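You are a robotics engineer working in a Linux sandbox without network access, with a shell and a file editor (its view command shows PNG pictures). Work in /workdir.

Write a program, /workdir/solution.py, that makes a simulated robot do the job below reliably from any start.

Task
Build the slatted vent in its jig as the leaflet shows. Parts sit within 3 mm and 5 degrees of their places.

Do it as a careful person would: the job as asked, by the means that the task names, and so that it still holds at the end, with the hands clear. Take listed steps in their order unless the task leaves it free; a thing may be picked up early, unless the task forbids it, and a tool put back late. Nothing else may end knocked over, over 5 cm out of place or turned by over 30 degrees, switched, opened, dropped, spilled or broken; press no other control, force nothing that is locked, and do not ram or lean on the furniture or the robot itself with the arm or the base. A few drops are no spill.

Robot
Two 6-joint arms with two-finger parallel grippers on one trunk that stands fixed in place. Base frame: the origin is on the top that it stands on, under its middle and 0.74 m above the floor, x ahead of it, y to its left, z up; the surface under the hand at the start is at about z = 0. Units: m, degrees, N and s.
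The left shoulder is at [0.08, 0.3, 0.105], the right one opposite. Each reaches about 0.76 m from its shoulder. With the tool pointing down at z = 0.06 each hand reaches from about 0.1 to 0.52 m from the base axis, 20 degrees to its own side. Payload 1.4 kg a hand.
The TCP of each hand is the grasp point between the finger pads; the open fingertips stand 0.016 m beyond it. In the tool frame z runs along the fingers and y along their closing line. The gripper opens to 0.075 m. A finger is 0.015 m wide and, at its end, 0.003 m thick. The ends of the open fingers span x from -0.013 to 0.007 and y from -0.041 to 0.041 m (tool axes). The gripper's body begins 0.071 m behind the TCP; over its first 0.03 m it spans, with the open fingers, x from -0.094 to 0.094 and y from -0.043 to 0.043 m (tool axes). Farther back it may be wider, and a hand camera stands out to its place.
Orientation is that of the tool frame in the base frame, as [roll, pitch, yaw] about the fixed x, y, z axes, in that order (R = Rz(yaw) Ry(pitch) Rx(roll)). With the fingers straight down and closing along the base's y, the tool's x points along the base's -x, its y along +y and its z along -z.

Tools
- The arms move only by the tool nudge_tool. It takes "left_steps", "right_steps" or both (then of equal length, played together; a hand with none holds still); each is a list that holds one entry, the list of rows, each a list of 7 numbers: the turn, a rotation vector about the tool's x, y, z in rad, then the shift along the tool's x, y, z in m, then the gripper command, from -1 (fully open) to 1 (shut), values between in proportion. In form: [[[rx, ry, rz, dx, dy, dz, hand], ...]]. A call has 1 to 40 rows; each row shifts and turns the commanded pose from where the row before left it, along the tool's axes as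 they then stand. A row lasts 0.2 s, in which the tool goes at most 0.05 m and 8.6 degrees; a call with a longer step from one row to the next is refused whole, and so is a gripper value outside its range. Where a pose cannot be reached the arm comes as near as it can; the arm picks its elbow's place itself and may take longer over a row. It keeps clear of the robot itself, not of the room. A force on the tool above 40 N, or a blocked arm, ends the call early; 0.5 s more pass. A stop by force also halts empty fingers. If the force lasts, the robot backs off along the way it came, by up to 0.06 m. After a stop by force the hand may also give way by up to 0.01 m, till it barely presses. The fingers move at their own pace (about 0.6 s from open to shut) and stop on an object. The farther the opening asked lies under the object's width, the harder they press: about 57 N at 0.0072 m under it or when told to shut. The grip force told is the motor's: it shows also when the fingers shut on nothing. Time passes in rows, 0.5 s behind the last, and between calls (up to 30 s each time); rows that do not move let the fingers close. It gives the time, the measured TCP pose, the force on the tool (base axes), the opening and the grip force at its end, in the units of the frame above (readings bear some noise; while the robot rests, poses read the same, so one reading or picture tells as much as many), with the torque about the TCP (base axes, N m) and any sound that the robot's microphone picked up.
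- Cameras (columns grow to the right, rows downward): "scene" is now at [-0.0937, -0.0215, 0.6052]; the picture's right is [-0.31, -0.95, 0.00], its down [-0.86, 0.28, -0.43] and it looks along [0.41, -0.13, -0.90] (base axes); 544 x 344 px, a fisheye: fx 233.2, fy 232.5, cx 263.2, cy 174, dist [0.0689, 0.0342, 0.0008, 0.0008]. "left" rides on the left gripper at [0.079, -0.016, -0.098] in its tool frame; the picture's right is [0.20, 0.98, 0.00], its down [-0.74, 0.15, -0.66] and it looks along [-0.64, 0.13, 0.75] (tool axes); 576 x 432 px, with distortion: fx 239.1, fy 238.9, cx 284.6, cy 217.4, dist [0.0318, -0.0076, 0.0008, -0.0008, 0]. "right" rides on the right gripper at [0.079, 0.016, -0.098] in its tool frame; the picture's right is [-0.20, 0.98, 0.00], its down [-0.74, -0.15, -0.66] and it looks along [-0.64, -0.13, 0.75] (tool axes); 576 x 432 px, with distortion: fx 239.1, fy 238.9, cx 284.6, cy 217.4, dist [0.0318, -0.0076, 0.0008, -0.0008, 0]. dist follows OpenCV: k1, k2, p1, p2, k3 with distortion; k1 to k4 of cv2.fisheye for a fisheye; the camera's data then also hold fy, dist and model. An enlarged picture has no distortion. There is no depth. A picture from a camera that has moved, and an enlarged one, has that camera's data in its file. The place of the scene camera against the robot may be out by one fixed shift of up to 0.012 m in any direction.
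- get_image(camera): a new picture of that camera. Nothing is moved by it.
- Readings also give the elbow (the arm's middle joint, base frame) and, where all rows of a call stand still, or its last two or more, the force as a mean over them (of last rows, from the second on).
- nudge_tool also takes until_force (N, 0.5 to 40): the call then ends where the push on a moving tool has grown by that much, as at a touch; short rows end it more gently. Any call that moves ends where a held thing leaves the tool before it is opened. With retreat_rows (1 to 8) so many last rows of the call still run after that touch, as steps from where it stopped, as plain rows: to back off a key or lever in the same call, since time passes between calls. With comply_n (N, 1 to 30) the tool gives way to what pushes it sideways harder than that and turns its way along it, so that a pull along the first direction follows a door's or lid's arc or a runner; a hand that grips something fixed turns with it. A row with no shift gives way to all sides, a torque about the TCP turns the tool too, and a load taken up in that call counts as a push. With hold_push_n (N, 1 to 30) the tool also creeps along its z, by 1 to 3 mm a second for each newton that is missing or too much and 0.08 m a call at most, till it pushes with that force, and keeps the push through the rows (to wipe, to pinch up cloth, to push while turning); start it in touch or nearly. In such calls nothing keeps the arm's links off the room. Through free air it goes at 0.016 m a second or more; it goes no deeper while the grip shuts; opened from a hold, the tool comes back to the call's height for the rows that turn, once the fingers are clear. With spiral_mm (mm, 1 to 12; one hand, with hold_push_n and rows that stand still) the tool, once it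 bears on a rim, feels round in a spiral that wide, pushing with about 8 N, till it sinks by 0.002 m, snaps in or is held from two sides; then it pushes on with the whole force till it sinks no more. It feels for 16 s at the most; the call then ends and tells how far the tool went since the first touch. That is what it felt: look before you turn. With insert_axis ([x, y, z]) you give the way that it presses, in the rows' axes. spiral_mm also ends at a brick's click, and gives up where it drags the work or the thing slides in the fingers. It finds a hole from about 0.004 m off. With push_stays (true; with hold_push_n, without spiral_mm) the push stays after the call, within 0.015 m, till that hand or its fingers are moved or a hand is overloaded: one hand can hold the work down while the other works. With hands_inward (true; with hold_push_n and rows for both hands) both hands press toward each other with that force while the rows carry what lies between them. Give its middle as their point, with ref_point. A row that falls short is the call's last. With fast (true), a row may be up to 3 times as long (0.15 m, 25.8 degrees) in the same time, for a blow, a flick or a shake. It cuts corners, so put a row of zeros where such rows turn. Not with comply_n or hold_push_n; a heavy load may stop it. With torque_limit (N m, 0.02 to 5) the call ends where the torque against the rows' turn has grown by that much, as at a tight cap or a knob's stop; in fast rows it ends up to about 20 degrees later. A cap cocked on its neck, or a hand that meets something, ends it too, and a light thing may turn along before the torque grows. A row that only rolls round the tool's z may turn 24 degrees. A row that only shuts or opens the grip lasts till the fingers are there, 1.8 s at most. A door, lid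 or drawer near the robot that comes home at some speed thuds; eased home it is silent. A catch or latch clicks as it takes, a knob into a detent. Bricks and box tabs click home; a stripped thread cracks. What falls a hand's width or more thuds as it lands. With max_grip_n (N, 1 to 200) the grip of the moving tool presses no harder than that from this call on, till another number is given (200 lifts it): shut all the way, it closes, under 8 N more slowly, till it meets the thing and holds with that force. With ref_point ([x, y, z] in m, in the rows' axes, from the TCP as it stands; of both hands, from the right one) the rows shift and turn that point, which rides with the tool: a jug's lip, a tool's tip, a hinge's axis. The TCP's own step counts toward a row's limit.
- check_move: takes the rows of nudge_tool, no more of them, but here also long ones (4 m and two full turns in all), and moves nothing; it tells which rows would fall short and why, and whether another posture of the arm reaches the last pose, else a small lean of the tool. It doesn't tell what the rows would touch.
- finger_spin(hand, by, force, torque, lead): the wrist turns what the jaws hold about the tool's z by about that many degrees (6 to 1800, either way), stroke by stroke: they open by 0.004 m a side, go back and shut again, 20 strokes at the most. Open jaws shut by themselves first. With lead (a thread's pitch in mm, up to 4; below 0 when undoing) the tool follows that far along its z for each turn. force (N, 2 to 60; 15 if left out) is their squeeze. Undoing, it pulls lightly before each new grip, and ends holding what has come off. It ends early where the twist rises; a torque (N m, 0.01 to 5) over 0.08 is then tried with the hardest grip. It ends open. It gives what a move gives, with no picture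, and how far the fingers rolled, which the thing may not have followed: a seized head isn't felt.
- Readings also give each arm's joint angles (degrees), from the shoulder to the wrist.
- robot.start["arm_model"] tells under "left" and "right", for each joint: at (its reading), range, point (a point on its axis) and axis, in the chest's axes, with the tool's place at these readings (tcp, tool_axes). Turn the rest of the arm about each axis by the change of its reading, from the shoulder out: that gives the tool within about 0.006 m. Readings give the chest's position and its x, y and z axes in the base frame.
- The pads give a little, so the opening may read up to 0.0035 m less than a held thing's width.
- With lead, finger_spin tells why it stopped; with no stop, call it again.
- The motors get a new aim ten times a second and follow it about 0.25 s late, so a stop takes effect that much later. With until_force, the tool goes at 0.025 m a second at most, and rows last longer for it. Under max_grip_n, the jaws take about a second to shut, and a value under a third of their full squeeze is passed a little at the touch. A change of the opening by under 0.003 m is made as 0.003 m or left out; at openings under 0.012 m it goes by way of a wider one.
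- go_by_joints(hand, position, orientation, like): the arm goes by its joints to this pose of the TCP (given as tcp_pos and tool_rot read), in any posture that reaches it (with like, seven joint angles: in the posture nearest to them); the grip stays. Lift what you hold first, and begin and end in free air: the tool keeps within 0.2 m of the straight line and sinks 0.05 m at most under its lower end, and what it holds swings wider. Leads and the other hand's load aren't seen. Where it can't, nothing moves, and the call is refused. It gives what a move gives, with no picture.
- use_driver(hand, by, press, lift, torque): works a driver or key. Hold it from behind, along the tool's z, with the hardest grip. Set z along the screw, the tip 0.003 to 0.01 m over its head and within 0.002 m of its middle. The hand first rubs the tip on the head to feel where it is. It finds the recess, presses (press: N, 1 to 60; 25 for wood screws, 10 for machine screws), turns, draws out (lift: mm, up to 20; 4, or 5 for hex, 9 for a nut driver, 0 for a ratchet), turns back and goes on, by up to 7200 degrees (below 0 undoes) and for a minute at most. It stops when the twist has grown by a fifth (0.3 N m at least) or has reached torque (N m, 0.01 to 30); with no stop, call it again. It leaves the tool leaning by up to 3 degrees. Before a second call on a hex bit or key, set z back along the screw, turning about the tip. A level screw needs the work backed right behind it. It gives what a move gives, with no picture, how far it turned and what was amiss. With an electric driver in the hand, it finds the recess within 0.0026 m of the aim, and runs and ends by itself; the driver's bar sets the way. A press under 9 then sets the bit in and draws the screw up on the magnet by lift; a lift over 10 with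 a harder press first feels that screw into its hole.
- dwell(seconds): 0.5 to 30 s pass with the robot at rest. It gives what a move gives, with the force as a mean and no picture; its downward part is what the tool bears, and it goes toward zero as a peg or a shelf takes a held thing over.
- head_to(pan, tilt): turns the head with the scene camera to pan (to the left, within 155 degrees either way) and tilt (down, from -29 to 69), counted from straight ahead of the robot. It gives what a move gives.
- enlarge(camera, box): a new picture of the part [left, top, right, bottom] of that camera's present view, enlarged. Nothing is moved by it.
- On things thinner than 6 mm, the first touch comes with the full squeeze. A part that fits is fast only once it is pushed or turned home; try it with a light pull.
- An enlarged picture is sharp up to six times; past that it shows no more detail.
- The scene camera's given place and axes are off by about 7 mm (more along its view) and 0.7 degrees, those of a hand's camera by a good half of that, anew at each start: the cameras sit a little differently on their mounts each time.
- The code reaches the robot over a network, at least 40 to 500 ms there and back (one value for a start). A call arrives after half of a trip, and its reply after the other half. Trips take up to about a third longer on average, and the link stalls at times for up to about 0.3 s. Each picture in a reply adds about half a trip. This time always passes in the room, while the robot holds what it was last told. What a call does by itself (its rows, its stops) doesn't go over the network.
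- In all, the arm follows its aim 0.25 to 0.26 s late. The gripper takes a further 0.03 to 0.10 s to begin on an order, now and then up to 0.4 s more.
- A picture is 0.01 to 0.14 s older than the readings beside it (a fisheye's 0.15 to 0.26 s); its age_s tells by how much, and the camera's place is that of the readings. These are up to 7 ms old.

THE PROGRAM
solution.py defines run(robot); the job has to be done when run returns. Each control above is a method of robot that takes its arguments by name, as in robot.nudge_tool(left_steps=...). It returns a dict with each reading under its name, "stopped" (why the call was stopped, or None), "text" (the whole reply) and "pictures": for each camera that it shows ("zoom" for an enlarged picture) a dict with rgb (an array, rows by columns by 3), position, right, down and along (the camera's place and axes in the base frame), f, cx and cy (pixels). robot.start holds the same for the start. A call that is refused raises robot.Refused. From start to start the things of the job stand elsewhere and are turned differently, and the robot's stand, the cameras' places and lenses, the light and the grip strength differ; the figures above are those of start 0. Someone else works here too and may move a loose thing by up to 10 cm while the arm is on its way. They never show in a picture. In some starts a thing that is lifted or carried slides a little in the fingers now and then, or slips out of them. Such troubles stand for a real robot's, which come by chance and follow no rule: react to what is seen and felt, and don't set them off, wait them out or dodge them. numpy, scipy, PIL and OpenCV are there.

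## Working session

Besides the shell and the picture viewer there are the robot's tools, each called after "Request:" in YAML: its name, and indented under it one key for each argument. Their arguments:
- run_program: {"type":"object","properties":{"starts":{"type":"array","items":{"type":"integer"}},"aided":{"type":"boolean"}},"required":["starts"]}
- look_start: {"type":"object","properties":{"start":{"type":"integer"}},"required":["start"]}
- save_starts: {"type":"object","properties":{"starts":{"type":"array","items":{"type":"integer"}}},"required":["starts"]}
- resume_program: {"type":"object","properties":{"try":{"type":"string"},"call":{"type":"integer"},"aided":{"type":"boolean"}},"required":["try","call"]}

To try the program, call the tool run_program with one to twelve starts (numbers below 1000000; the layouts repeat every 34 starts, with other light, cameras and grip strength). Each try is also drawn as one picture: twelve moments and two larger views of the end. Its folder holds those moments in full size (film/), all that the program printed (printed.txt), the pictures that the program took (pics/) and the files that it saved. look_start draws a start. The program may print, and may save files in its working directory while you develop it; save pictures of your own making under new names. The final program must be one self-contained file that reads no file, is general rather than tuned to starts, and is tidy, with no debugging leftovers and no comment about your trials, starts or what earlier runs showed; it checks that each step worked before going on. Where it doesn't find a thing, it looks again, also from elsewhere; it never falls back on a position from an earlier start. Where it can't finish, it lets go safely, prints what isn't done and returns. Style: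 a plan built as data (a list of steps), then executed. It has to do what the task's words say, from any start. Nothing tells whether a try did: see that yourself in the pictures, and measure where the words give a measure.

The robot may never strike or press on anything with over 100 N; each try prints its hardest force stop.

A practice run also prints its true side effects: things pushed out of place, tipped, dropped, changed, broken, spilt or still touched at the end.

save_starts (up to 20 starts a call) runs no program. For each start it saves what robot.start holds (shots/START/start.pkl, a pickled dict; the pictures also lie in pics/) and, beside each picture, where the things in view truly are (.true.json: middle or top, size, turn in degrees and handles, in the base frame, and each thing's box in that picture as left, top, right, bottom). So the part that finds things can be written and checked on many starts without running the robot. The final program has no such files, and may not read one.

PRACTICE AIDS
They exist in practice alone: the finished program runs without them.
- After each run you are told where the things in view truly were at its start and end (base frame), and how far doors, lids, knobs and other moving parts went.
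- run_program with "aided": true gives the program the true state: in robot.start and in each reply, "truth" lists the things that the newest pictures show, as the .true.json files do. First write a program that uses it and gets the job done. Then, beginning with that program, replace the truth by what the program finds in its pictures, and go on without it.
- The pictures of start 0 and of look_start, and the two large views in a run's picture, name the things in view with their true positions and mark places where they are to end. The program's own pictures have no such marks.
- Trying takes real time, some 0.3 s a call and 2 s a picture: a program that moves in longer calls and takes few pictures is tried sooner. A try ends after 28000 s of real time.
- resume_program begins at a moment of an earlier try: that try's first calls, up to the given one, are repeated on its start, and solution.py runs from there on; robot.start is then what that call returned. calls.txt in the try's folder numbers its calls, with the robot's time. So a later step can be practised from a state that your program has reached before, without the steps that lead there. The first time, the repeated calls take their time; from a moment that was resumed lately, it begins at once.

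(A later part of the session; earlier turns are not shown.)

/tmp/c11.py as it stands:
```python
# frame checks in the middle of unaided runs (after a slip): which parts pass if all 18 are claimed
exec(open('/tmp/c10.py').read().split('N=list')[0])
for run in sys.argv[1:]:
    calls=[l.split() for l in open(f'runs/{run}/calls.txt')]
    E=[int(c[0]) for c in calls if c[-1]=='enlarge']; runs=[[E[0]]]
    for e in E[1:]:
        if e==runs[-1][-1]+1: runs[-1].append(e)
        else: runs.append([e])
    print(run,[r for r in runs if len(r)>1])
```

Request:
run_program:
  starts: [90,91,92,93,94,95,96,97,98,99,102,114]
  aided: false

```text
start 90: the program ran to its end; ended at 1397 s after 783 calls; force stops 0; side effects: none; picture: runs/034_start90/film.png
truly, at the start (base frame, m): near jamb middle [0.374, 0.241, 0.023], turned -2.0 degrees; end board middle [0.456, 0.12, 0.023], turned 0.0 degrees; long facing middle [0.407, 0.374, 0.006], turned -2.0 degrees; short facing middle [0.424, -0.292, 0.006], turned -172.0 degrees; far jamb middle [0.352, 0.312, 0.023], turned -4.0 degrees; end board middle [0.522, 0.059, 0.023], turned 17.0 degrees; long facing middle [0.257, 0.499, 0.006], turned -163.0 degrees; short facing middle [0.512, -0.209, 0.006], turned -178.0 degrees; cedar slat middle [0.288, -0.167, 0.028], turned -90.0 degrees; cedar slat middle [0.288, -0.205, 0.028], turned -90.0 degrees; cedar slat middle [0.288, -0.243, 0.028], turned -90.0 degrees; cedar slat middle [0.288, -0.281, 0.028], turned -90.0 degrees; cedar slat middle [0.288, -0.319, 0.028], turned -90.0 degrees; cedar slat middle [0.288, -0.357, 0.028], turned -90.0 degrees; dowel middle [0.465, -0.061, 0.022], turned -90.0 degrees; dowel middle [0.465, -0.099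, 0.022], turned -90.0 degrees
truly, at the end (base frame, m): near jamb middle [0.243, 0.05, 0.035], turned -90.0 degrees; end board middle [0.312, 0.172, 0.035], turned 90.0 degrees; long facing middle [0.381, 0.05, 0.064], turned -90.0 degrees; short facing middle [0.311, 0.188, 0.064], turned 90.0 degrees; far jamb middle [0.381, 0.05, 0.035], turned -90.0 degrees; end board middle [0.312, -0.072, 0.035], turned 90.0 degrees; long facing middle [0.242, 0.05, 0.064], turned 90.0 degrees; short facing middle [0.311, -0.087, 0.064], turned 90.0 degrees; cedar slat middle [0.311, 0.135, 0.038], turned -90.0 degrees; cedar slat middle [0.311, 0.101, 0.038], turned -90.0 degrees; cedar slat middle [0.311, 0.067, 0.038], turned -90.0 degrees; cedar slat middle [0.311, 0.033, 0.038], turned -90.0 degrees; cedar slat middle [0.311, -0.001, 0.038], turned -90.0 degrees; cedar slat middle [0.311, -0.035, 0.038], turned -90.0 degrees; dowel middle [0.242, 0.187, 0.055], turned -56.0 degrees; dowel middle [0.381, 0.187, 0.055], turned -87.0 degrees
Setback: the left arm was stopped (stopped in row 7 (left hand): the held thing left the tool; the commanded pose is now the measured one).
Setback: the right arm was stopped (stopped in row 6 (right hand): the held thing left the tool; the commanded pose is now the measured one).
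The vent is built.

start 91: the program ran to its end; ended at 1365 s after 746 calls; force stops 0; side effects: none; picture: runs/034_start91/film.png
truly, at the start (base frame, m): near jamb middle [0.379, 0.143, 0.023], turned -1.0 degrees; end board middle [0.44, 0.036, 0.023], turned -5.0 degrees; long facing middle [0.289, 0.28, 0.006], turned 179.0 degrees; short facing middle [0.424, -0.347, 0.006], turned -168.0 degrees; far jamb middle [0.335, 0.219, 0.023], turned -2.0 degrees; end board middle [0.542, 0.008, 0.023], turned -17.0 degrees; long facing middle [0.261, 0.414, 0.006], turned -168.0 degrees; short facing middle [0.532, -0.409, 0.006], turned 5.0 degrees; cedar slat middle [0.288, -0.267, 0.028], turned -90.0 degrees; cedar slat middle [0.288, -0.305, 0.028], turned -90.0 degrees; cedar slat middle [0.288, -0.343, 0.028], turned -90.0 degrees; cedar slat middle [0.288, -0.381, 0.028], turned -90.0 degrees; cedar slat middle [0.288, -0.419, 0.028], turned -90.0 degrees; cedar slat middle [0.288, -0.457, 0.028], turned -90.0 degrees; dowel middle [0.465, -0.085, 0.022], turned -90.0 degrees; dowel middle [0.465, -0.123, 0.022], turned -90.0 degrees
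truly, at the end (base frame, m): near jamb middle [0.243, -0.05, 0.035], turned -90.0 degrees; end board middle [0.312, 0.072, 0.035], turned 90.0 degrees; long facing middle [0.381, -0.05, 0.064], turned 90.0 degrees; short facing middle [0.312, 0.087, 0.064], turned -90.0 degrees; far jamb middle [0.381, -0.05, 0.035], turned -90.0 degrees; end board middle [0.311, -0.172, 0.035], turned -90.0 degrees; long facing middle [0.242, -0.05, 0.064], turned 90.0 degrees; short facing middle [0.311, -0.187, 0.064], turned -90.0 degrees; cedar slat middle [0.311, 0.035, 0.038], turned -90.0 degrees; cedar slat middle [0.311, 0.001, 0.038], turned -90.0 degrees; cedar slat middle [0.311, -0.033, 0.038], turned -90.0 degrees; cedar slat middle [0.311, -0.067, 0.038], turned -90.0 degrees; cedar slat middle [0.312, -0.101, 0.038], turned -90.0 degrees; cedar slat middle [0.312, -0.135, 0.038], turned -90.0 degrees; dowel middle [0.381, 0.086, 0.055], turned -49.0 degrees; dowel middle [0.242, -0.187, 0.055], turned -124.0 degrees
The vent is built.

start 92: the program ran to its end; ended at 1650 s after 802 calls; force stops 0; side effects: none; picture: runs/034_start92/film.png
truly, at the start (base frame, m): near jamb middle [0.316, 0.202, 0.023], turned 13.0 degrees; end board middle [0.454, 0.066, 0.023], turned 145.0 degrees; long facing middle [0.393, 0.305, 0.006], turned -2.0 degrees; short facing middle [0.426, -0.262, 0.006], turned 15.0 degrees; far jamb middle [0.301, 0.479, 0.023], turned -4.0 degrees; end board middle [0.52, 0.06, 0.023], turned 2.0 degrees; long facing middle [0.34, 0.369, 0.006], turned 0.0 degrees; short facing middle [0.234, -0.515, 0.006], turned 124.0 degrees; cedar slat middle [0.288, -0.217, 0.028], turned -90.0 degrees; cedar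 slat middle [0.288, -0.255, 0.028], turned -90.0 degrees; cedar slat middle [0.288, -0.293, 0.028], turned -90.0 degrees; cedar slat middle [0.288, -0.331, 0.028], turned -90.0 degrees; cedar slat middle [0.288, -0.369, 0.028], turned -90.0 degrees; cedar slat middle [0.288, -0.407, 0.028], turned -90.0 degrees; dowel middle [0.465, -0.073, 0.022], turned -90.0 degrees; dowel middle [0.465, -0.111, 0.022], turned -90.0 degrees
truly, at the end (base frame, m): near jamb middle [0.243, 0.0, 0.035], turned -90.0 degrees; end board middle [0.311, 0.122, 0.035], turned -90.0 degrees; long facing middle [0.242, -0.001, 0.064], turned -90.0 degrees; short facing middle [0.311, -0.138, 0.064], turned 90.0 degrees; far jamb middle [0.381, 0.0, 0.035], turned -90.0 degrees; end board middle [0.311, -0.122, 0.035], turned 90.0 degrees; long facing middle [0.381, -0.001, 0.064], turned -90.0 degrees; short facing middle [0.312, 0.135, 0.064], turned 90.0 degrees; cedar slat middle [0.312, 0.085, 0.038], turned -90.0 degrees; cedar slat middle [0.312, 0.051, 0.038], turned -90.0 degrees; cedar slat middle [0.312, 0.017, 0.038], turned -90.0 degrees; cedar slat middle [0.312, -0.017, 0.038], turned -90.0 degrees; cedar slat middle [0.312, -0.051, 0.038], turned -90.0 degrees; cedar slat middle [0.311, -0.085, 0.038], turned -90.0 degrees; dowel middle [0.381, 0.136, 0.055], turned 11.0 degrees; dowel middle [0.243, 0.136, 0.055], turned -34.0 degrees
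Setback: the short facing is not where it was.
The vent is built.

start 93: the program ran to its end; ended at 1325 s after 800 calls; force stops 0; side effects: none; picture: runs/034_start93/film.png
truly, at the start (base frame, m): near jamb middle [0.365, 0.211, 0.023], turned -171.0 degrees; end board middle [0.548, 0.056, 0.023], turned -174.0 degrees; long facing middle [0.341, 0.317, 0.006], turned 1.0 degrees; short facing middle [0.406, -0.312, 0.006], turned -4.0 degrees; far jamb middle [0.363, 0.269, 0.023], turned 0.0 degrees; end board middle [0.501, 0.096, 0.023], turned -171.0 degrees; long facing middle [0.35, 0.4, 0.006], turned 175.0 degrees; short facing middle [0.502, -0.276, 0.006], turned 172.0 degrees; cedar slat middle [0.288, -0.217, 0.028], turned -90.0 degrees; cedar slat middle [0.288, -0.255, 0.028], turned -90.0 degrees; cedar slat middle [0.288, -0.293, 0.028], turned -90.0 degrees; cedar slat middle [0.288, -0.331, 0.028], turned -90.0 degrees; cedar slat middle [0.288, -0.369, 0.028], turned -90.0 degrees; cedar slat middle [0.288, -0.407, 0.028], turned -90.0 degrees; dowel middle [0.465, -0.073, 0.022], turned -90.0 degrees; dowel middle [0.465, -0.111, 0.022], turned -90.0 degrees
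truly, at the end (base frame, m): near jamb middle [0.243, 0.0, 0.035], turned -90.0 degrees; end board middle [0.312, -0.122, 0.035], turned -90.0 degrees; long facing middle [0.381, -0.001, 0.064], turned -90.0 degrees; short facing middle [0.312, 0.136, 0.064], turned -90.0 degrees; far jamb middle [0.381, 0.0, 0.035], turned -90.0 degrees; end board middle [0.312, 0.122, 0.035], turned -90.0 degrees; long facing middle [0.242, 0.0, 0.064], turned 90.0 degrees; short facing middle [0.311, -0.137, 0.064], turned 90.0 degrees; cedar slat middle [0.312, 0.085, 0.038], turned -90.0 degrees; cedar slat middle [0.312, 0.051, 0.038], turned -90.0 degrees; cedar slat middle [0.312, 0.017, 0.038], turned -90.0 degrees; cedar slat middle [0.312, -0.017, 0.038], turned -90.0 degrees; cedar slat middle [0.312, -0.051, 0.038], turned -90.0 degrees; cedar slat middle [0.312, -0.085, 0.038], turned -90.0 degrees; dowel middle [0.243, 0.136, 0.055], turned -11.0 degrees; dowel middle [0.381, 0.136, 0.055], turned -101.0 degrees
The vent is built.

start 94: the program ran to its end; ended at 1568 s after 898 calls; force stops 0; side effects: none; picture: runs/034_start94/film.png
truly, at the start (base frame, m): near jamb middle [0.34, 0.199, 0.023], turned 3.0 degrees; end board middle [0.546, 0.16, 0.023], turned -2.0 degrees; long facing middle [0.327, 0.342, 0.006], turned 2.0 degrees; short facing middle [0.427, -0.303, 0.006], turned 2.0 degrees; far jamb middle [0.374, 0.258, 0.023], turned 1.0 degrees; end board middle [0.468, 0.099, 0.023], turned 14.0 degrees; long facing middle [0.326, 0.514, 0.006], turned 37.0 degrees; short facing middle [0.509, -0.305, 0.006], turned -17.0 degrees; cedar slat middle [0.288, -0.217, 0.028], turned -90.0 degrees; cedar slat middle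 [0.288, -0.255, 0.028], turned -90.0 degrees; cedar slat middle [0.288, -0.293, 0.028], turned -90.0 degrees; cedar slat middle [0.288, -0.331, 0.028], turned -90.0 degrees; cedar slat middle [0.288, -0.369, 0.028], turned -90.0 degrees; cedar slat middle [0.288, -0.407, 0.028], turned -90.0 degrees; dowel middle [0.465, -0.035, 0.022], turned -90.0 degrees; dowel middle [0.465, -0.073, 0.022], turned -90.0 degrees
truly, at the end (base frame, m): near jamb middle [0.243, 0.0, 0.035], turned -90.0 degrees; end board middle [0.311, -0.122, 0.035], turned -90.0 degrees; long facing middle [0.381, -0.001, 0.064], turned -90.0 degrees; short facing middle [0.311, -0.138, 0.064], turned 90.0 degrees; far jamb middle [0.381, 0.0, 0.035], turned -90.0 degrees; end board middle [0.312, 0.122, 0.035], turned 90.0 degrees; long facing middle [0.243, 0.0, 0.064], turned -90.0 degrees; short facing middle [0.312, 0.137, 0.064], turned -90.0 degrees; cedar slat middle [0.311, 0.084, 0.038], turned -90.0 degrees; cedar slat middle [0.311, 0.05, 0.038], turned -90.0 degrees; cedar slat middle [0.312, 0.016, 0.038], turned -90.0 degrees; cedar slat middle [0.311, -0.018, 0.038], turned -90.0 degrees; cedar slat middle [0.311, -0.052, 0.038], turned -90.0 degrees; cedar slat middle [0.312, -0.086, 0.038], turned -90.0 degrees; dowel middle [0.382, 0.136, 0.055], turned -146.0 degrees; dowel middle [0.243, 0.136, 0.055], turned -11.0 degrees
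Setback: the left short facing does not go in.
The vent is built.

start 95: the program ran to its end; ended at 1453 s after 895 calls; force stops 0; side effects: none; picture: runs/034_start95/film.png
truly, at the start (base frame, m): near jamb middle [0.23, 0.107, 0.023], turned 2.0 degrees; end board middle [0.438, 0.027, 0.023], turned 3.0 degrees; long facing middle [0.46, 0.226, 0.006], turned 0.0 degrees; short facing middle [0.474, -0.384, 0.006], turned -77.0 degrees; far jamb middle [0.322, 0.167, 0.023], turned 3.0 degrees; end board middle [0.498, 0.085, 0.023], turned -174.0 degrees; long facing middle [0.421, 0.315, 0.006], turned 0.0 degrees; short facing middle [0.381, -0.586, 0.006], turned -83.0 degrees; cedar slat middle [0.288, -0.317, 0.028], turned -90.0 degrees; cedar slat middle [0.288, -0.355, 0.028], turned -90.0 degrees; cedar slat middle [0.288, -0.393, 0.028], turned -90.0 degrees; cedar slat middle [0.288, -0.431, 0.028], turned -90.0 degrees; cedar slat middle [0.288, -0.469, 0.028], turned -90.0 degrees; cedar slat middle [0.288, -0.507, 0.028], turned -90.0 degrees; dowel middle [0.465, -0.135, 0.022], turned -90.0 degrees; dowel middle [0.465, -0.173, 0.022], turned -90.0 degrees
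truly, at the end (base frame, m): near jamb middle [0.243, -0.1, 0.035], turned -90.0 degrees; end board middle [0.312, 0.022, 0.035], turned 90.0 degrees; long facing middle [0.242, -0.1, 0.064], turned -90.0 degrees; short facing middle [0.311, -0.237, 0.064], turned -90.0 degrees; far jamb middle [0.381, -0.1, 0.035], turned -90.0 degrees; end board middle [0.312, -0.222, 0.035], turned 90.0 degrees; long facing middle [0.381, -0.1, 0.064], turned -90.0 degrees; short facing middle [0.312, 0.037, 0.064], turned -90.0 degrees; cedar slat middle [0.312, -0.015, 0.038], turned -90.0 degrees; cedar slat middle [0.312, -0.049, 0.038], turned -90.0 degrees; cedar slat middle [0.312, -0.083, 0.038], turned -90.0 degrees; cedar slat middle [0.312, -0.117, 0.038], turned -90.0 degrees; cedar slat middle [0.311, -0.151, 0.038], turned -90.0 degrees; cedar slat middle [0.312, -0.185, 0.038], turned -90.0 degrees; dowel middle [0.243, 0.037, 0.055], turned 101.0 degrees; dowel middle [0.381, 0.037, 0.055], turned -34.0 degrees
Setback: the short facing is not where it was.
The vent is built.

start 96: the program ran to its end; ended at 1326 s after 788 calls; force stops 0; side effects: none; picture: runs/034_start96/film.png
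truly, at the start (base frame, m): near jamb middle [0.385, 0.162, 0.023], turned 0.0 degrees; end board middle [0.457, 0.082, 0.023], turned 42.0 degrees; long facing middle [0.368, 0.272, 0.006], turned -1.0 degrees; short facing middle [0.434, -0.331, 0.006], turned -1.0 degrees; far jamb middle [0.292, 0.216, 0.023], turned 1.0 degrees; end board middle [0.536, 0.052, 0.023], turned 0.0 degrees; long facing middle [0.287, 0.375, 0.006], turned 4.0 degrees; short facing middle [0.523, -0.371, 0.006], turned 1.0 degrees; cedar slat middle [0.288, -0.267, 0.028], turned -90.0 degrees; cedar slat middle [0.288, -0.305, 0.028], turned -90.0 degrees; cedar slat middle [0.288, -0.343, 0.028], turned -90.0 degrees; cedar slat middle [0.288, -0.381, 0.028], turned -90.0 degrees; cedar slat middle [0.288, -0.419, 0.028], turned -90.0 degrees; cedar slat middle [0.288, -0.457, 0.028], turned -90.0 degrees; dowel middle [0.465, -0.085, 0.022], turned -90.0 degrees; dowel middle [0.465, -0.123, 0.022], turned -90.0 degrees
truly, at the end (base frame, m): near jamb middle [0.243, -0.05, 0.035], turned -90.0 degrees; end board middle [0.312, 0.072, 0.035], turned 90.0 degrees; long facing middle [0.381, -0.051, 0.064], turned -90.0 degrees; short facing middle [0.312, 0.086, 0.064], turned -90.0 degrees; far jamb middle [0.381, -0.05, 0.035], turned -90.0 degrees; end board middle [0.312, -0.172, 0.035], turned -90.0 degrees; long facing middle [0.242, -0.051, 0.064], turned -90.0 degrees; short facing middle [0.31, -0.188, 0.064], turned -90.0 degrees; cedar slat middle [0.311, 0.034, 0.038], turned -90.0 degrees; cedar slat middle [0.312, 0.001, 0.038], turned -90.0 degrees; cedar slat middle [0.311, -0.034, 0.038], turned -90.0 degrees; cedar slat middle [0.311, -0.068, 0.038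], turned -90.0 degrees; cedar slat middle [0.312, -0.102, 0.038], turned -90.0 degrees; cedar slat middle [0.312, -0.136, 0.038], turned -90.0 degrees; dowel middle [0.243, 0.086, 0.055], turned -101.0 degrees; dowel middle [0.381, 0.086, 0.055], turned -55.0 degrees
The vent is built.

start 97: the program ran to its end; ended at 1442 s after 942 calls; force stops 0; side effects: none; picture: runs/034_start97/film.png
truly, at the start (base frame, m): near jamb middle [0.308, 0.089, 0.023], turned -175.0 degrees; end board middle [0.456, -0.018, 0.023], turned 8.0 degrees; long facing middle [0.435, 0.227, 0.006], turned 5.0 degrees; short facing middle [0.416, -0.428, 0.006], turned 4.0 degrees; far jamb middle [0.404, 0.141, 0.023], turned 1.0 degrees; end board middle [0.533, -0.133, 0.023], turned 6.0 degrees; long facing middle [0.463, 0.362, 0.006], turned -166.0 degrees; short facing middle [0.524, -0.468, 0.006], turned -10.0 degrees; cedar slat middle [0.288, -0.317, 0.028], turned -90.0 degrees; cedar slat middle [0.288, -0.355, 0.028], turned -90.0 degrees; cedar slat middle [0.288, -0.393, 0.028], turned -90.0 degrees; cedar slat middle [0.288, -0.431, 0.028], turned -90.0 degrees; cedar slat middle [0.288, -0.469, 0.028], turned -90.0 degrees; cedar slat middle [0.288, -0.507, 0.028], turned -90.0 degrees; dowel middle [0.465, -0.135, 0.022], turned -90.0 degrees; dowel middle [0.465, -0.173, 0.022], turned -90.0 degrees
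truly, at the end (base frame, m): near jamb middle [0.243, -0.1, 0.035], turned -90.0 degrees; end board middle [0.312, 0.022, 0.035], turned 90.0 degrees; long facing middle [0.381, -0.1, 0.064], turned -90.0 degrees; short facing middle [0.312, 0.037, 0.064], turned 90.0 degrees; far jamb middle [0.381, -0.1, 0.035], turned -90.0 degrees; end board middle [0.313, -0.222, 0.035], turned 90.0 degrees; long facing middle [0.243, -0.101, 0.064], turned 90.0 degrees; short facing middle [0.313, -0.238, 0.064], turned 90.0 degrees; cedar slat middle [0.312, -0.016, 0.038], turned -90.0 degrees; cedar slat middle [0.313, -0.05, 0.038], turned -90.0 degrees; cedar slat middle [0.312, -0.084, 0.038], turned -90.0 degrees; cedar slat middle [0.312, -0.118, 0.038], turned -90.0 degrees; cedar slat middle [0.313, -0.152, 0.038], turned -90.0 degrees; cedar slat middle [0.313, -0.186, 0.038], turned -90.0 degrees; dowel middle [0.242, 0.036, 0.055], turned 101.0 degrees; dowel middle [0.243, -0.237, 0.055], turned 169.0 degrees
Setback: the near jamb does not go in.
Setback: the short facing is not where it was.
The vent is built.

start 98: the program ran to its end; ended at 1347 s after 683 calls; force stops 0; side effects: none; picture: runs/034_start98/film.png
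truly, at the start (base frame, m): near jamb middle [0.291, 0.223, 0.023], turned 2.0 degrees; end board middle [0.447, 0.05, 0.023], turned -3.0 degrees; long facing middle [0.418, 0.318, 0.006], turned -1.0 degrees; short facing middle [0.416, -0.329, 0.006], turned -2.0 degrees; far jamb middle [0.36, 0.268, 0.023], turned -1.0 degrees; end board middle [0.443, 0.17, 0.023], turned -93.0 degrees; long facing middle [0.453, 0.411, 0.006], turned -10.0 degrees; short facing middle [0.522, -0.081, 0.006], turned -179.0 degrees; cedar slat middle [0.288, -0.217, 0.028], turned -90.0 degrees; cedar slat middle [0.288, -0.255, 0.028], turned -90.0 degrees; cedar slat middle [0.288, -0.293, 0.028], turned -90.0 degrees; cedar slat middle [0.288, -0.331, 0.028], turned -90.0 degrees; cedar slat middle [0.288, -0.369, 0.028], turned -90.0 degrees; cedar slat middle [0.288, -0.407, 0.028], turned -90.0 degrees; dowel middle [0.465, -0.073, 0.022], turned -90.0 degrees; dowel middle [0.465, -0.111, 0.022], turned -90.0 degrees
truly, at the end (base frame, m): near jamb middle [0.243, 0.0, 0.035], turned -90.0 degrees; end board middle [0.311, -0.122, 0.035], turned 90.0 degrees; long facing middle [0.381, 0.0, 0.064], turned -90.0 degrees; short facing middle [0.313, 0.137, 0.064], turned 90.0 degrees; far jamb middle [0.381, 0.0, 0.035], turned -90.0 degrees; end board middle [0.311, 0.122, 0.035], turned -90.0 degrees; long facing middle [0.242, -0.001, 0.064], turned -90.0 degrees; short facing middle [0.312, -0.137, 0.064], turned 91.0 degrees; cedar slat middle [0.312, 0.085, 0.038], turned -90.0 degrees; cedar slat middle [0.312, 0.051, 0.038], turned -90.0 degrees; cedar slat middle [0.311, 0.017, 0.038], turned -90.0 degrees; cedar slat middle [0.312, -0.017, 0.038],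 turned -90.0 degrees; cedar slat middle [0.311, -0.051, 0.038], turned -90.0 degrees; cedar slat middle [0.312, -0.085, 0.038], turned -90.0 degrees; dowel middle [0.381, 0.136, 0.055], turned -32.0 degrees; dowel middle [0.381, -0.136, 0.055], turned -101.0 degrees
The vent is built.

start 99: the program ran to its end; ended at 1195 s after 746 calls; force stops 0; side effects: none; picture: runs/034_start99/film.png
truly, at the start (base frame, m): near jamb middle [0.286, 0.208, 0.023], turned 0.0 degrees; end board middle [0.434, 0.097, 0.023], turned 1.0 degrees; long facing middle [0.365, 0.322, 0.006], turned 0.0 degrees; short facing middle [0.412, -0.363, 0.006], turned 1.0 degrees; far jamb middle [0.428, 0.273, 0.023], turned 1.0 degrees; end board middle [0.482, 0.104, 0.023], turned 3.0 degrees; long facing middle [0.458, 0.476, 0.006], turned 32.0 degrees; short facing middle [0.535, -0.29, 0.006], turned 33.0 degrees; cedar slat middle [0.288, -0.217, 0.028], turned -90.0 degrees; cedar slat middle [0.288, -0.255, 0.028], turned -90.0 degrees; cedar slat middle [0.288, -0.293, 0.028], turned -90.0 degrees; cedar slat middle [0.288, -0.331, 0.028], turned -90.0 degrees; cedar slat middle [0.288, -0.369, 0.028], turned -90.0 degrees; cedar slat middle [0.288, -0.407, 0.028], turned -90.0 degrees; dowel middle [0.465, -0.073, 0.022], turned -90.0 degrees; dowel middle [0.465, -0.111, 0.022], turned -90.0 degrees
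truly, at the end (base frame, m): near jamb middle [0.243, 0.0, 0.035], turned -90.0 degrees; end board middle [0.311, 0.122, 0.035], turned 90.0 degrees; long facing middle [0.242, -0.001, 0.064], turned -90.0 degrees; short facing middle [0.312, 0.136, 0.064], turned 90.0 degrees; far jamb middle [0.381, 0.0, 0.035], turned -90.0 degrees; end board middle [0.311, -0.122, 0.035], turned 90.0 degrees; long facing middle [0.381, 0.0, 0.064], turned -90.0 degrees; short facing middle [0.311, -0.138, 0.064], turned 90.0 degrees; cedar slat middle [0.311, 0.084, 0.038], turned -90.0 degrees; cedar slat middle [0.311, 0.05, 0.038], turned -90.0 degrees; cedar slat middle [0.311, 0.016, 0.038], turned -90.0 degrees; cedar slat middle [0.311, -0.018, 0.038], turned -90.0 degrees; cedar slat middle [0.311, -0.052, 0.038], turned -90.0 degrees; cedar slat middle [0.312, -0.086, 0.038], turned -90.0 degrees; dowel middle [0.242, 0.136, 0.055], turned -12.0 degrees; dowel middle [0.381, 0.136, 0.055], turned -101.0 degrees
The vent is built.

start 102: the program ran to its end; ended at 1278 s after 780 calls; force stops 0; side effects: none; picture: runs/034_start102/film.png
truly, at the start (base frame, m): near jamb middle [0.288, 0.21, 0.023], turned 179.0 degrees; end board middle [0.436, 0.107, 0.023], turned -4.0 degrees; long facing middle [0.365, 0.322, 0.006], turned 0.0 degrees; short facing middle [0.428, -0.404, 0.006], turned -2.0 degrees; far jamb middle [0.324, 0.273, 0.023], turned -2.0 degrees; end board middle [0.526, 0.012, 0.023], turned -13.0 degrees; long facing middle [0.383, 0.402, 0.006], turned -3.0 degrees; short facing middle [0.525, -0.328, 0.006], turned -163.0 degrees; cedar slat middle [0.288, -0.217, 0.028], turned -90.0 degrees; cedar slat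 middle [0.288, -0.255, 0.028], turned -90.0 degrees; cedar slat middle [0.288, -0.293, 0.028], turned -90.0 degrees; cedar slat middle [0.288, -0.331, 0.028], turned -90.0 degrees; cedar slat middle [0.288, -0.369, 0.028], turned -90.0 degrees; cedar slat middle [0.288, -0.407, 0.028], turned -90.0 degrees; dowel middle [0.465, -0.073, 0.022], turned -90.0 degrees; dowel middle [0.465, -0.111, 0.022], turned -90.0 degrees
truly, at the end (base frame, m): near jamb middle [0.243, 0.0, 0.035], turned -90.0 degrees; end board middle [0.312, 0.122, 0.035], turned 90.0 degrees; long facing middle [0.381, 0.0, 0.064], turned -90.0 degrees; short facing middle [0.311, -0.137, 0.064], turned 90.0 degrees; far jamb middle [0.381, 0.0, 0.035], turned -90.0 degrees; end board middle [0.312, -0.122, 0.035], turned -90.0 degrees; long facing middle [0.242, -0.001, 0.064], turned -90.0 degrees; short facing middle [0.312, 0.137, 0.064], turned -90.0 degrees; cedar slat middle [0.311, 0.085, 0.038], turned -90.0 degrees; cedar slat middle [0.311, 0.051, 0.038], turned -90.0 degrees; cedar slat middle [0.311, 0.017, 0.038], turned -90.0 degrees; cedar slat middle [0.311, -0.017, 0.038], turned -90.0 degrees; cedar slat middle [0.311, -0.051, 0.038], turned -90.0 degrees; cedar slat middle [0.312, -0.085, 0.038], turned -90.0 degrees; dowel middle [0.381, 0.137, 0.055], turned -33.0 degrees; dowel middle [0.381, -0.136, 0.055], turned -101.0 degrees
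The vent is built.

start 114: the program ran to its end; ended at 1226 s after 740 calls; force stops 0; side effects: none; picture: runs/034_start114/film.png
truly, at the start (base frame, m): near jamb middle [0.284, 0.094, 0.023], turned 1.0 degrees; end board middle [0.465, -0.004, 0.023], turned -4.0 degrees; long facing middle [0.365, 0.223, 0.006], turned 1.0 degrees; short facing middle [0.3, -0.646, 0.006], turned -140.0 degrees; far jamb middle [0.245, 0.16, 0.023], turned 5.0 degrees; end board middle [0.521, -0.057, 0.023], turned -1.0 degrees; long facing middle [0.288, 0.319, 0.006], turned 10.0 degrees; short facing middle [0.47, -0.481, 0.006], turned 36.0 degrees; cedar slat middle [0.288, -0.317, 0.028], turned -90.0 degrees; cedar slat middle [0.288, -0.355, 0.028], turned -90.0 degrees; cedar slat middle [0.288, -0.393, 0.028], turned -90.0 degrees; cedar slat middle [0.288, -0.431, 0.028], turned -90.0 degrees; cedar slat middle [0.288, -0.469, 0.028], turned -90.0 degrees; cedar slat middle [0.288, -0.507, 0.028], turned -90.0 degrees; dowel middle [0.465, -0.135, 0.022], turned -90.0 degrees; dowel middle [0.465, -0.173, 0.022], turned -90.0 degrees
truly, at the end (base frame, m): near jamb middle [0.243, -0.1, 0.035], turned -90.0 degrees; end board middle [0.312, 0.022, 0.035], turned -90.0 degrees; long facing middle [0.382, -0.101, 0.064], turned -90.0 degrees; short facing middle [0.311, -0.238, 0.064], turned -90.0 degrees; far jamb middle [0.381, -0.1, 0.035], turned -90.0 degrees; end board middle [0.311, -0.222, 0.035], turned 90.0 degrees; long facing middle [0.243, -0.101, 0.064], turned -90.0 degrees; short facing middle [0.313, 0.037, 0.064], turned 90.0 degrees; cedar slat middle [0.311, -0.016, 0.038], turned -90.0 degrees;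 cedar slat middle [0.311, -0.05, 0.038], turned -90.0 degrees; cedar slat middle [0.311, -0.084, 0.038], turned -90.0 degrees; cedar slat middle [0.311, -0.118, 0.038], turned -90.0 degrees; cedar slat middle [0.311, -0.152, 0.038], turned -90.0 degrees; cedar slat middle [0.312, -0.186, 0.038], turned -90.0 degrees; dowel middle [0.243, 0.036, 0.055], turned -56.0 degrees; dowel middle [0.381, 0.036, 0.055], turned -50.0 degrees
The vent is built.
```

```bash
cd /workdir; cat /tmp/endm.py; python3 /tmp/endm.py 034
```

```text
exec(open('/workdir/src/dev.py').read())
ims=[]
for d in sorted(glob.glob(f'runs/{sys.argv[1]}_start*'),key=lambda d:int(d.split('start')[1])):
    f=[f for f in run_pics(os.path.basename(d)) if 'zoom' in f][-1]; im=cv2.imread(f); h,w=im.shape[:2]
    im=cv2.resize(im[int(.2*h):int(.8*h)],(480,288),interpolation=cv2.INTER_AREA); cv2.putText(im,d.split('_')[1],(5,18),0,0.6,(0,255,255),2); ims.append(im)
while len(ims)%3: ims.append(0*ims[0])
cv2.imwrite('pics/m.png',np.vstack([np.hstack(ims[i:i+3]) for i in range(0,len(ims),3)]))
```

View /workdir/pics/m.png

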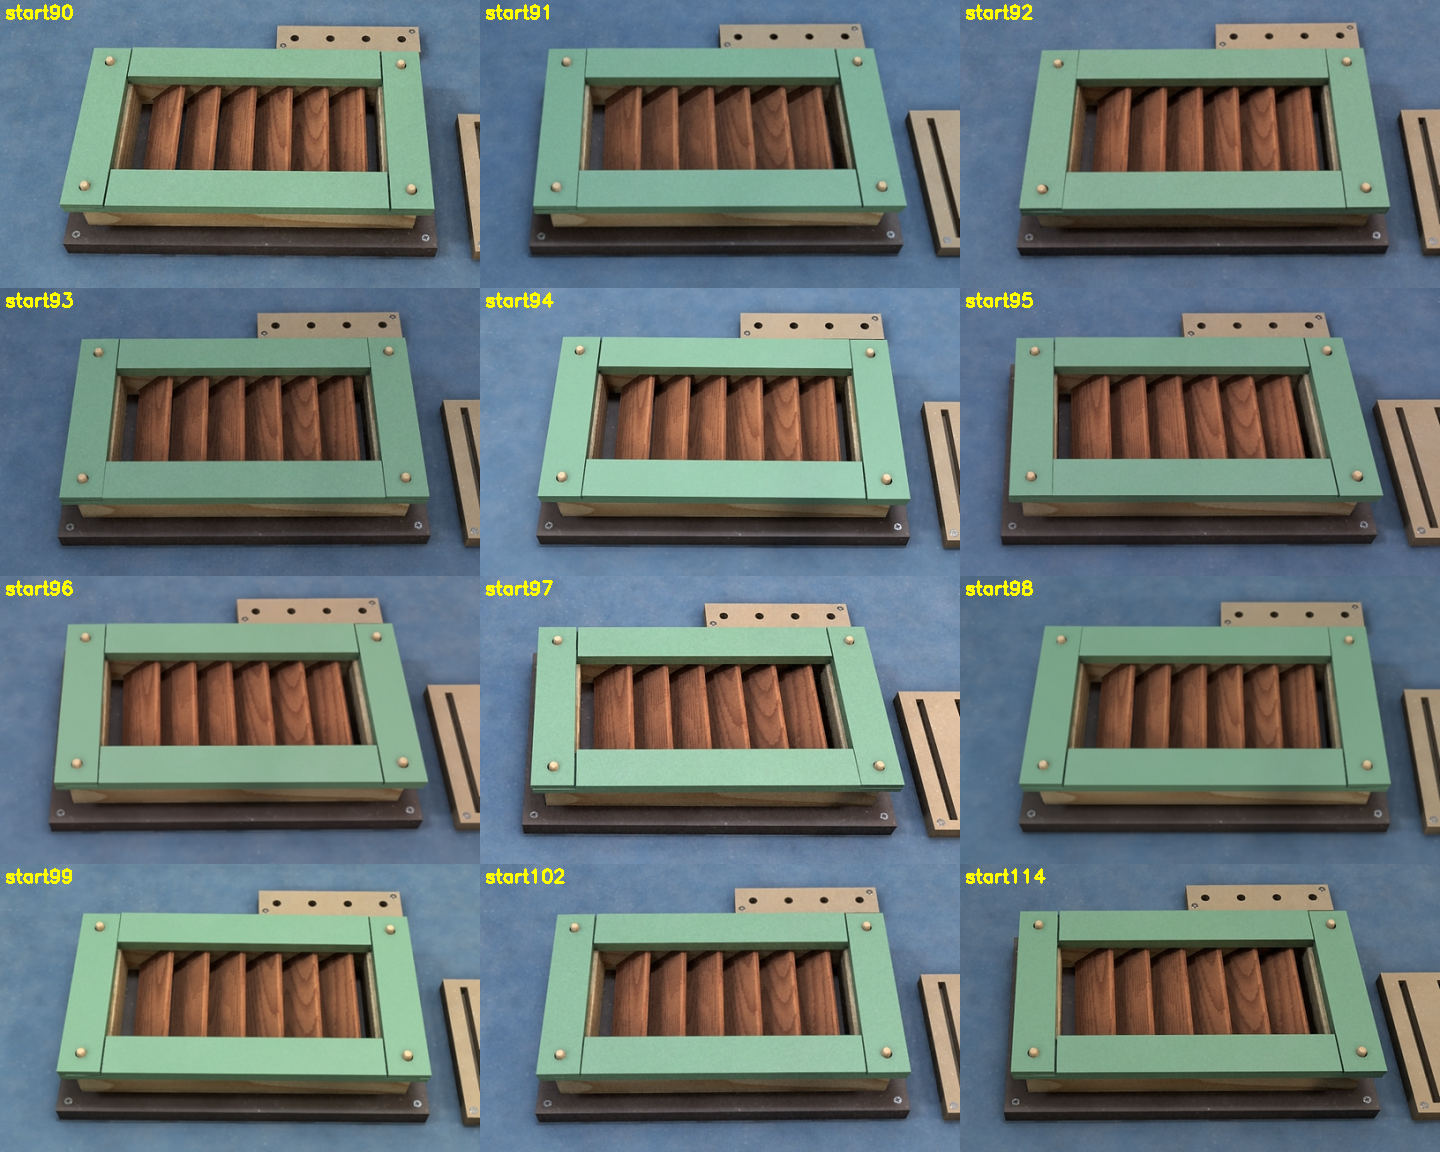

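```bash
cd /workdir; python3 /tmp/c11.py 034_start90 034_start97 034_start94 034_start92 034_start95; cat /tmp/p1.py; cat runs/034_start90/printed.txt
```

```text
034_start90 [[20, 21, 22, 23], [49, 50, 51, 52, 53, 54], [667, 668, 669, 670, 671, 672]]
034_start97 [[20, 21, 22, 23], [185, 186, 187, 188, 189], [823, 824, 825, 826, 827, 828]]
034_start94 [[20, 21, 22, 23], [778, 779, 780, 781, 782]]
034_start92 [[20, 21, 22, 23], [644, 645, 646, 647, 648, 649]]
034_start95 [[20, 21, 22, 23], [710, 711, 712, 713, 714, 715]]
exec(open('/workdir/src/dev.py').read())
run=sys.argv[1]; files=run_pics(run); ims=[]
for c in sys.argv[2:]:
    im=cv2.imread(files[pic_index(run,int(c))]); s=min(520/im.shape[1],390/im.shape[0]); im=cv2.resize(im,None,fx=s,fy=s,interpolation=cv2.INTER_AREA); o=np.zeros((390,520,3),np.uint8); o[:im.shape[0],:im.shape[1]]=im; cv2.putText(o,c,(5,15),0,0.5,(0,255,255),1); ims.append(o)
while len(ims)%3 and len(ims)>3: ims.append(ims[0]*0)
cv2.imwrite('/workdir/pics/m.png',np.vstack([np.hstack(ims[i:i+3]) for i in range(0,len(ims),3)]))
Setback: the left arm was stopped (stopped in row 7 (left hand): the held thing left the tool; the commanded pose is now the measured one).
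Setback: the right arm was stopped (stopped in row 6 (right hand): the held thing left the tool; the commanded pose is now the measured one).
The vent is built.
```

View /workdir/runs/034_start90/film.png

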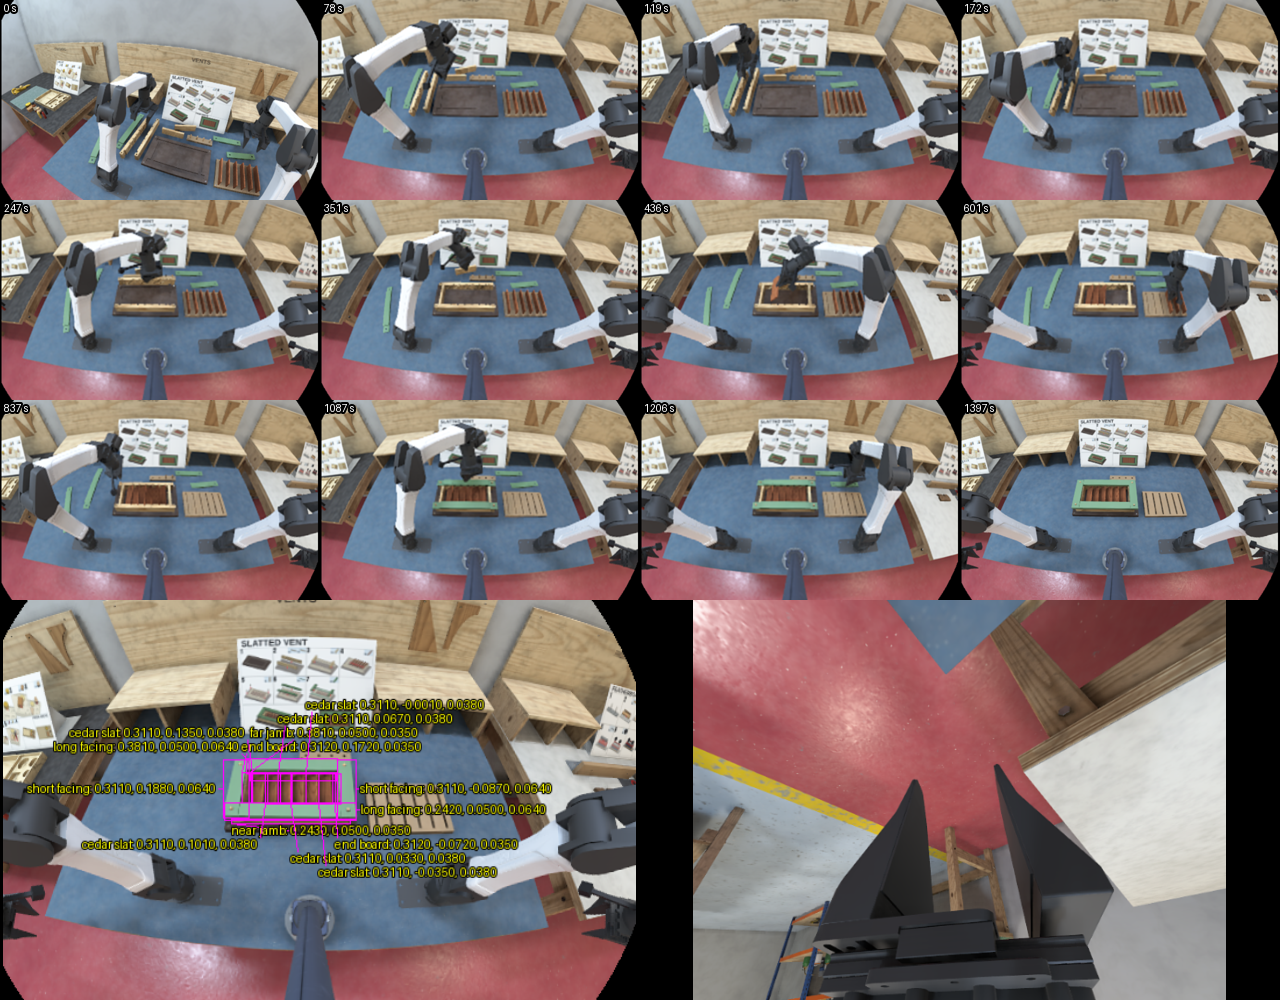

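```bash
cd /workdir; grep -E "get_image|enlarge" runs/034_start90/calls.txt | awk '($1>36&&$1<49)||($1>650&&$1<667){printf "%s ",$1}'; echo; grep -E "get_image|enlarge" runs/034_start97/calls.txt | awk '($1>36&&$1<260){printf "%s%s ",$1,substr($4,1,1)}'; echo; A=$(grep -E "get_image" runs/034_start90/calls.txt | awk '$1<48{a=$1}END{print a}'); B=$(grep -E "get_image" runs/034_start90/calls.txt | awk '$1<666{a=$1}END{print a}'); python3 /tmp/p1.py 034_start90 $A 52 53 $B 669 670
```

```text
37 39 41 653 655 657 659 
37g 39g 41g 43g 45g 48g 49e 51g 52e 55g 56e 59g 60e 63g 64e 68g 69e 71g 72e 74g 75e 77g 78e 80g 81e 83g 84e 87g 88e 91g 92e 95g 96e 100g 101e 103g 104e 106g 107e 109g 110e 112g 113e 115g 116e 119g 120e 123g 124e 127g 128e 132g 133e 135g 136e 139g 140e 143g 144e 147g 148e 153g 156g 157e 159g 160e 162g 163e 165g 166e 168g 169e 171g 172e 174g 175e 177g 178e 182g 185e 186e 187e 188e 189e 192g 194g 196g 198g 200g 202g 205g 206e 208g 209e 211g 212e 214g 215e 217g 218e 220g 221e 224g 225e 227g 228e 232g 233e 237g 239g 241g 243g 245g 247g 250g 251e 254g 255e 257g 258e 
```

View /workdir/pics/m.png

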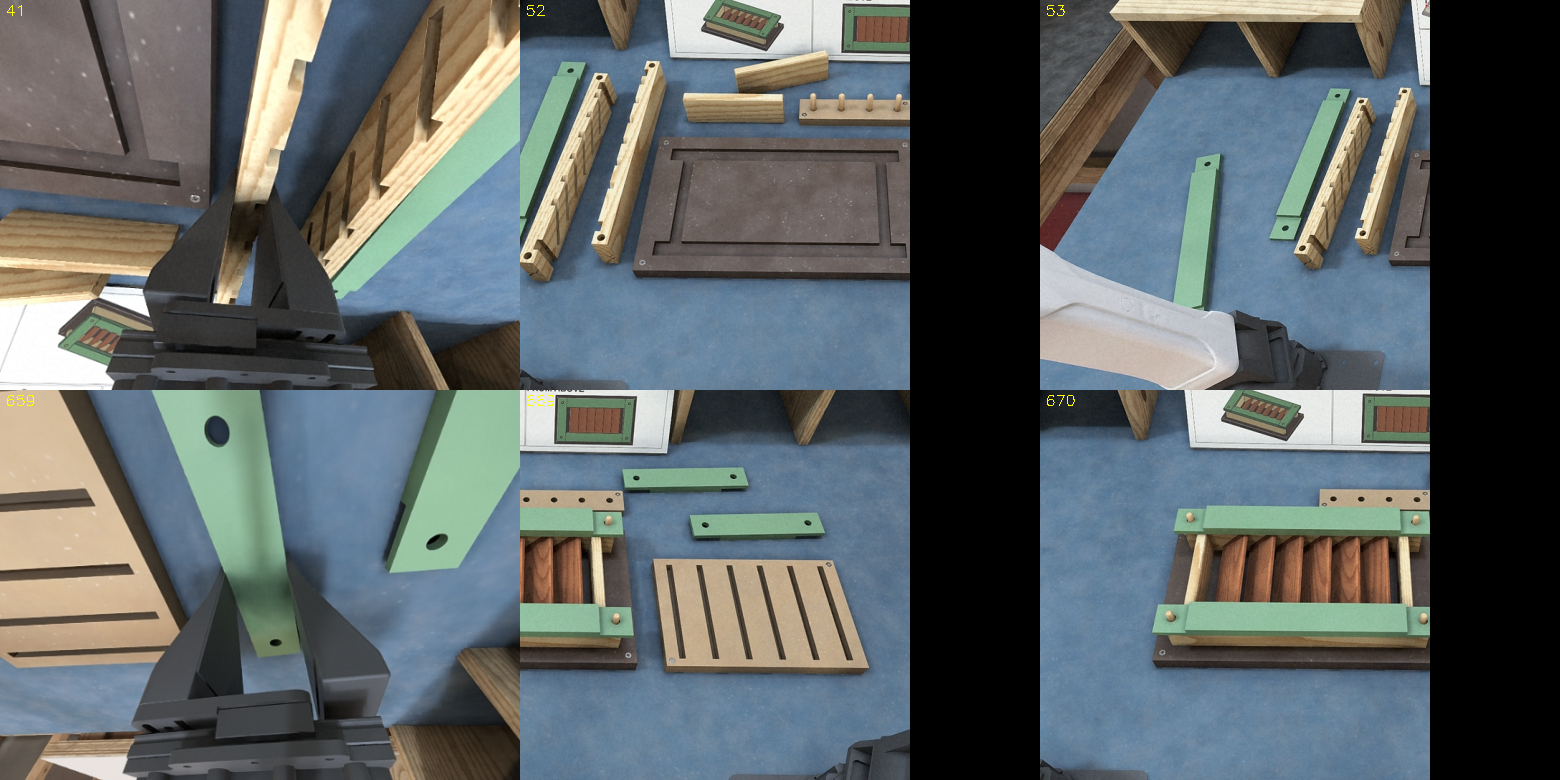

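```bash
cd /workdir; python3 /tmp/p1.py 034_start97 63 64 68 69 80 81 220 221 224
```

```text
(no output)
```

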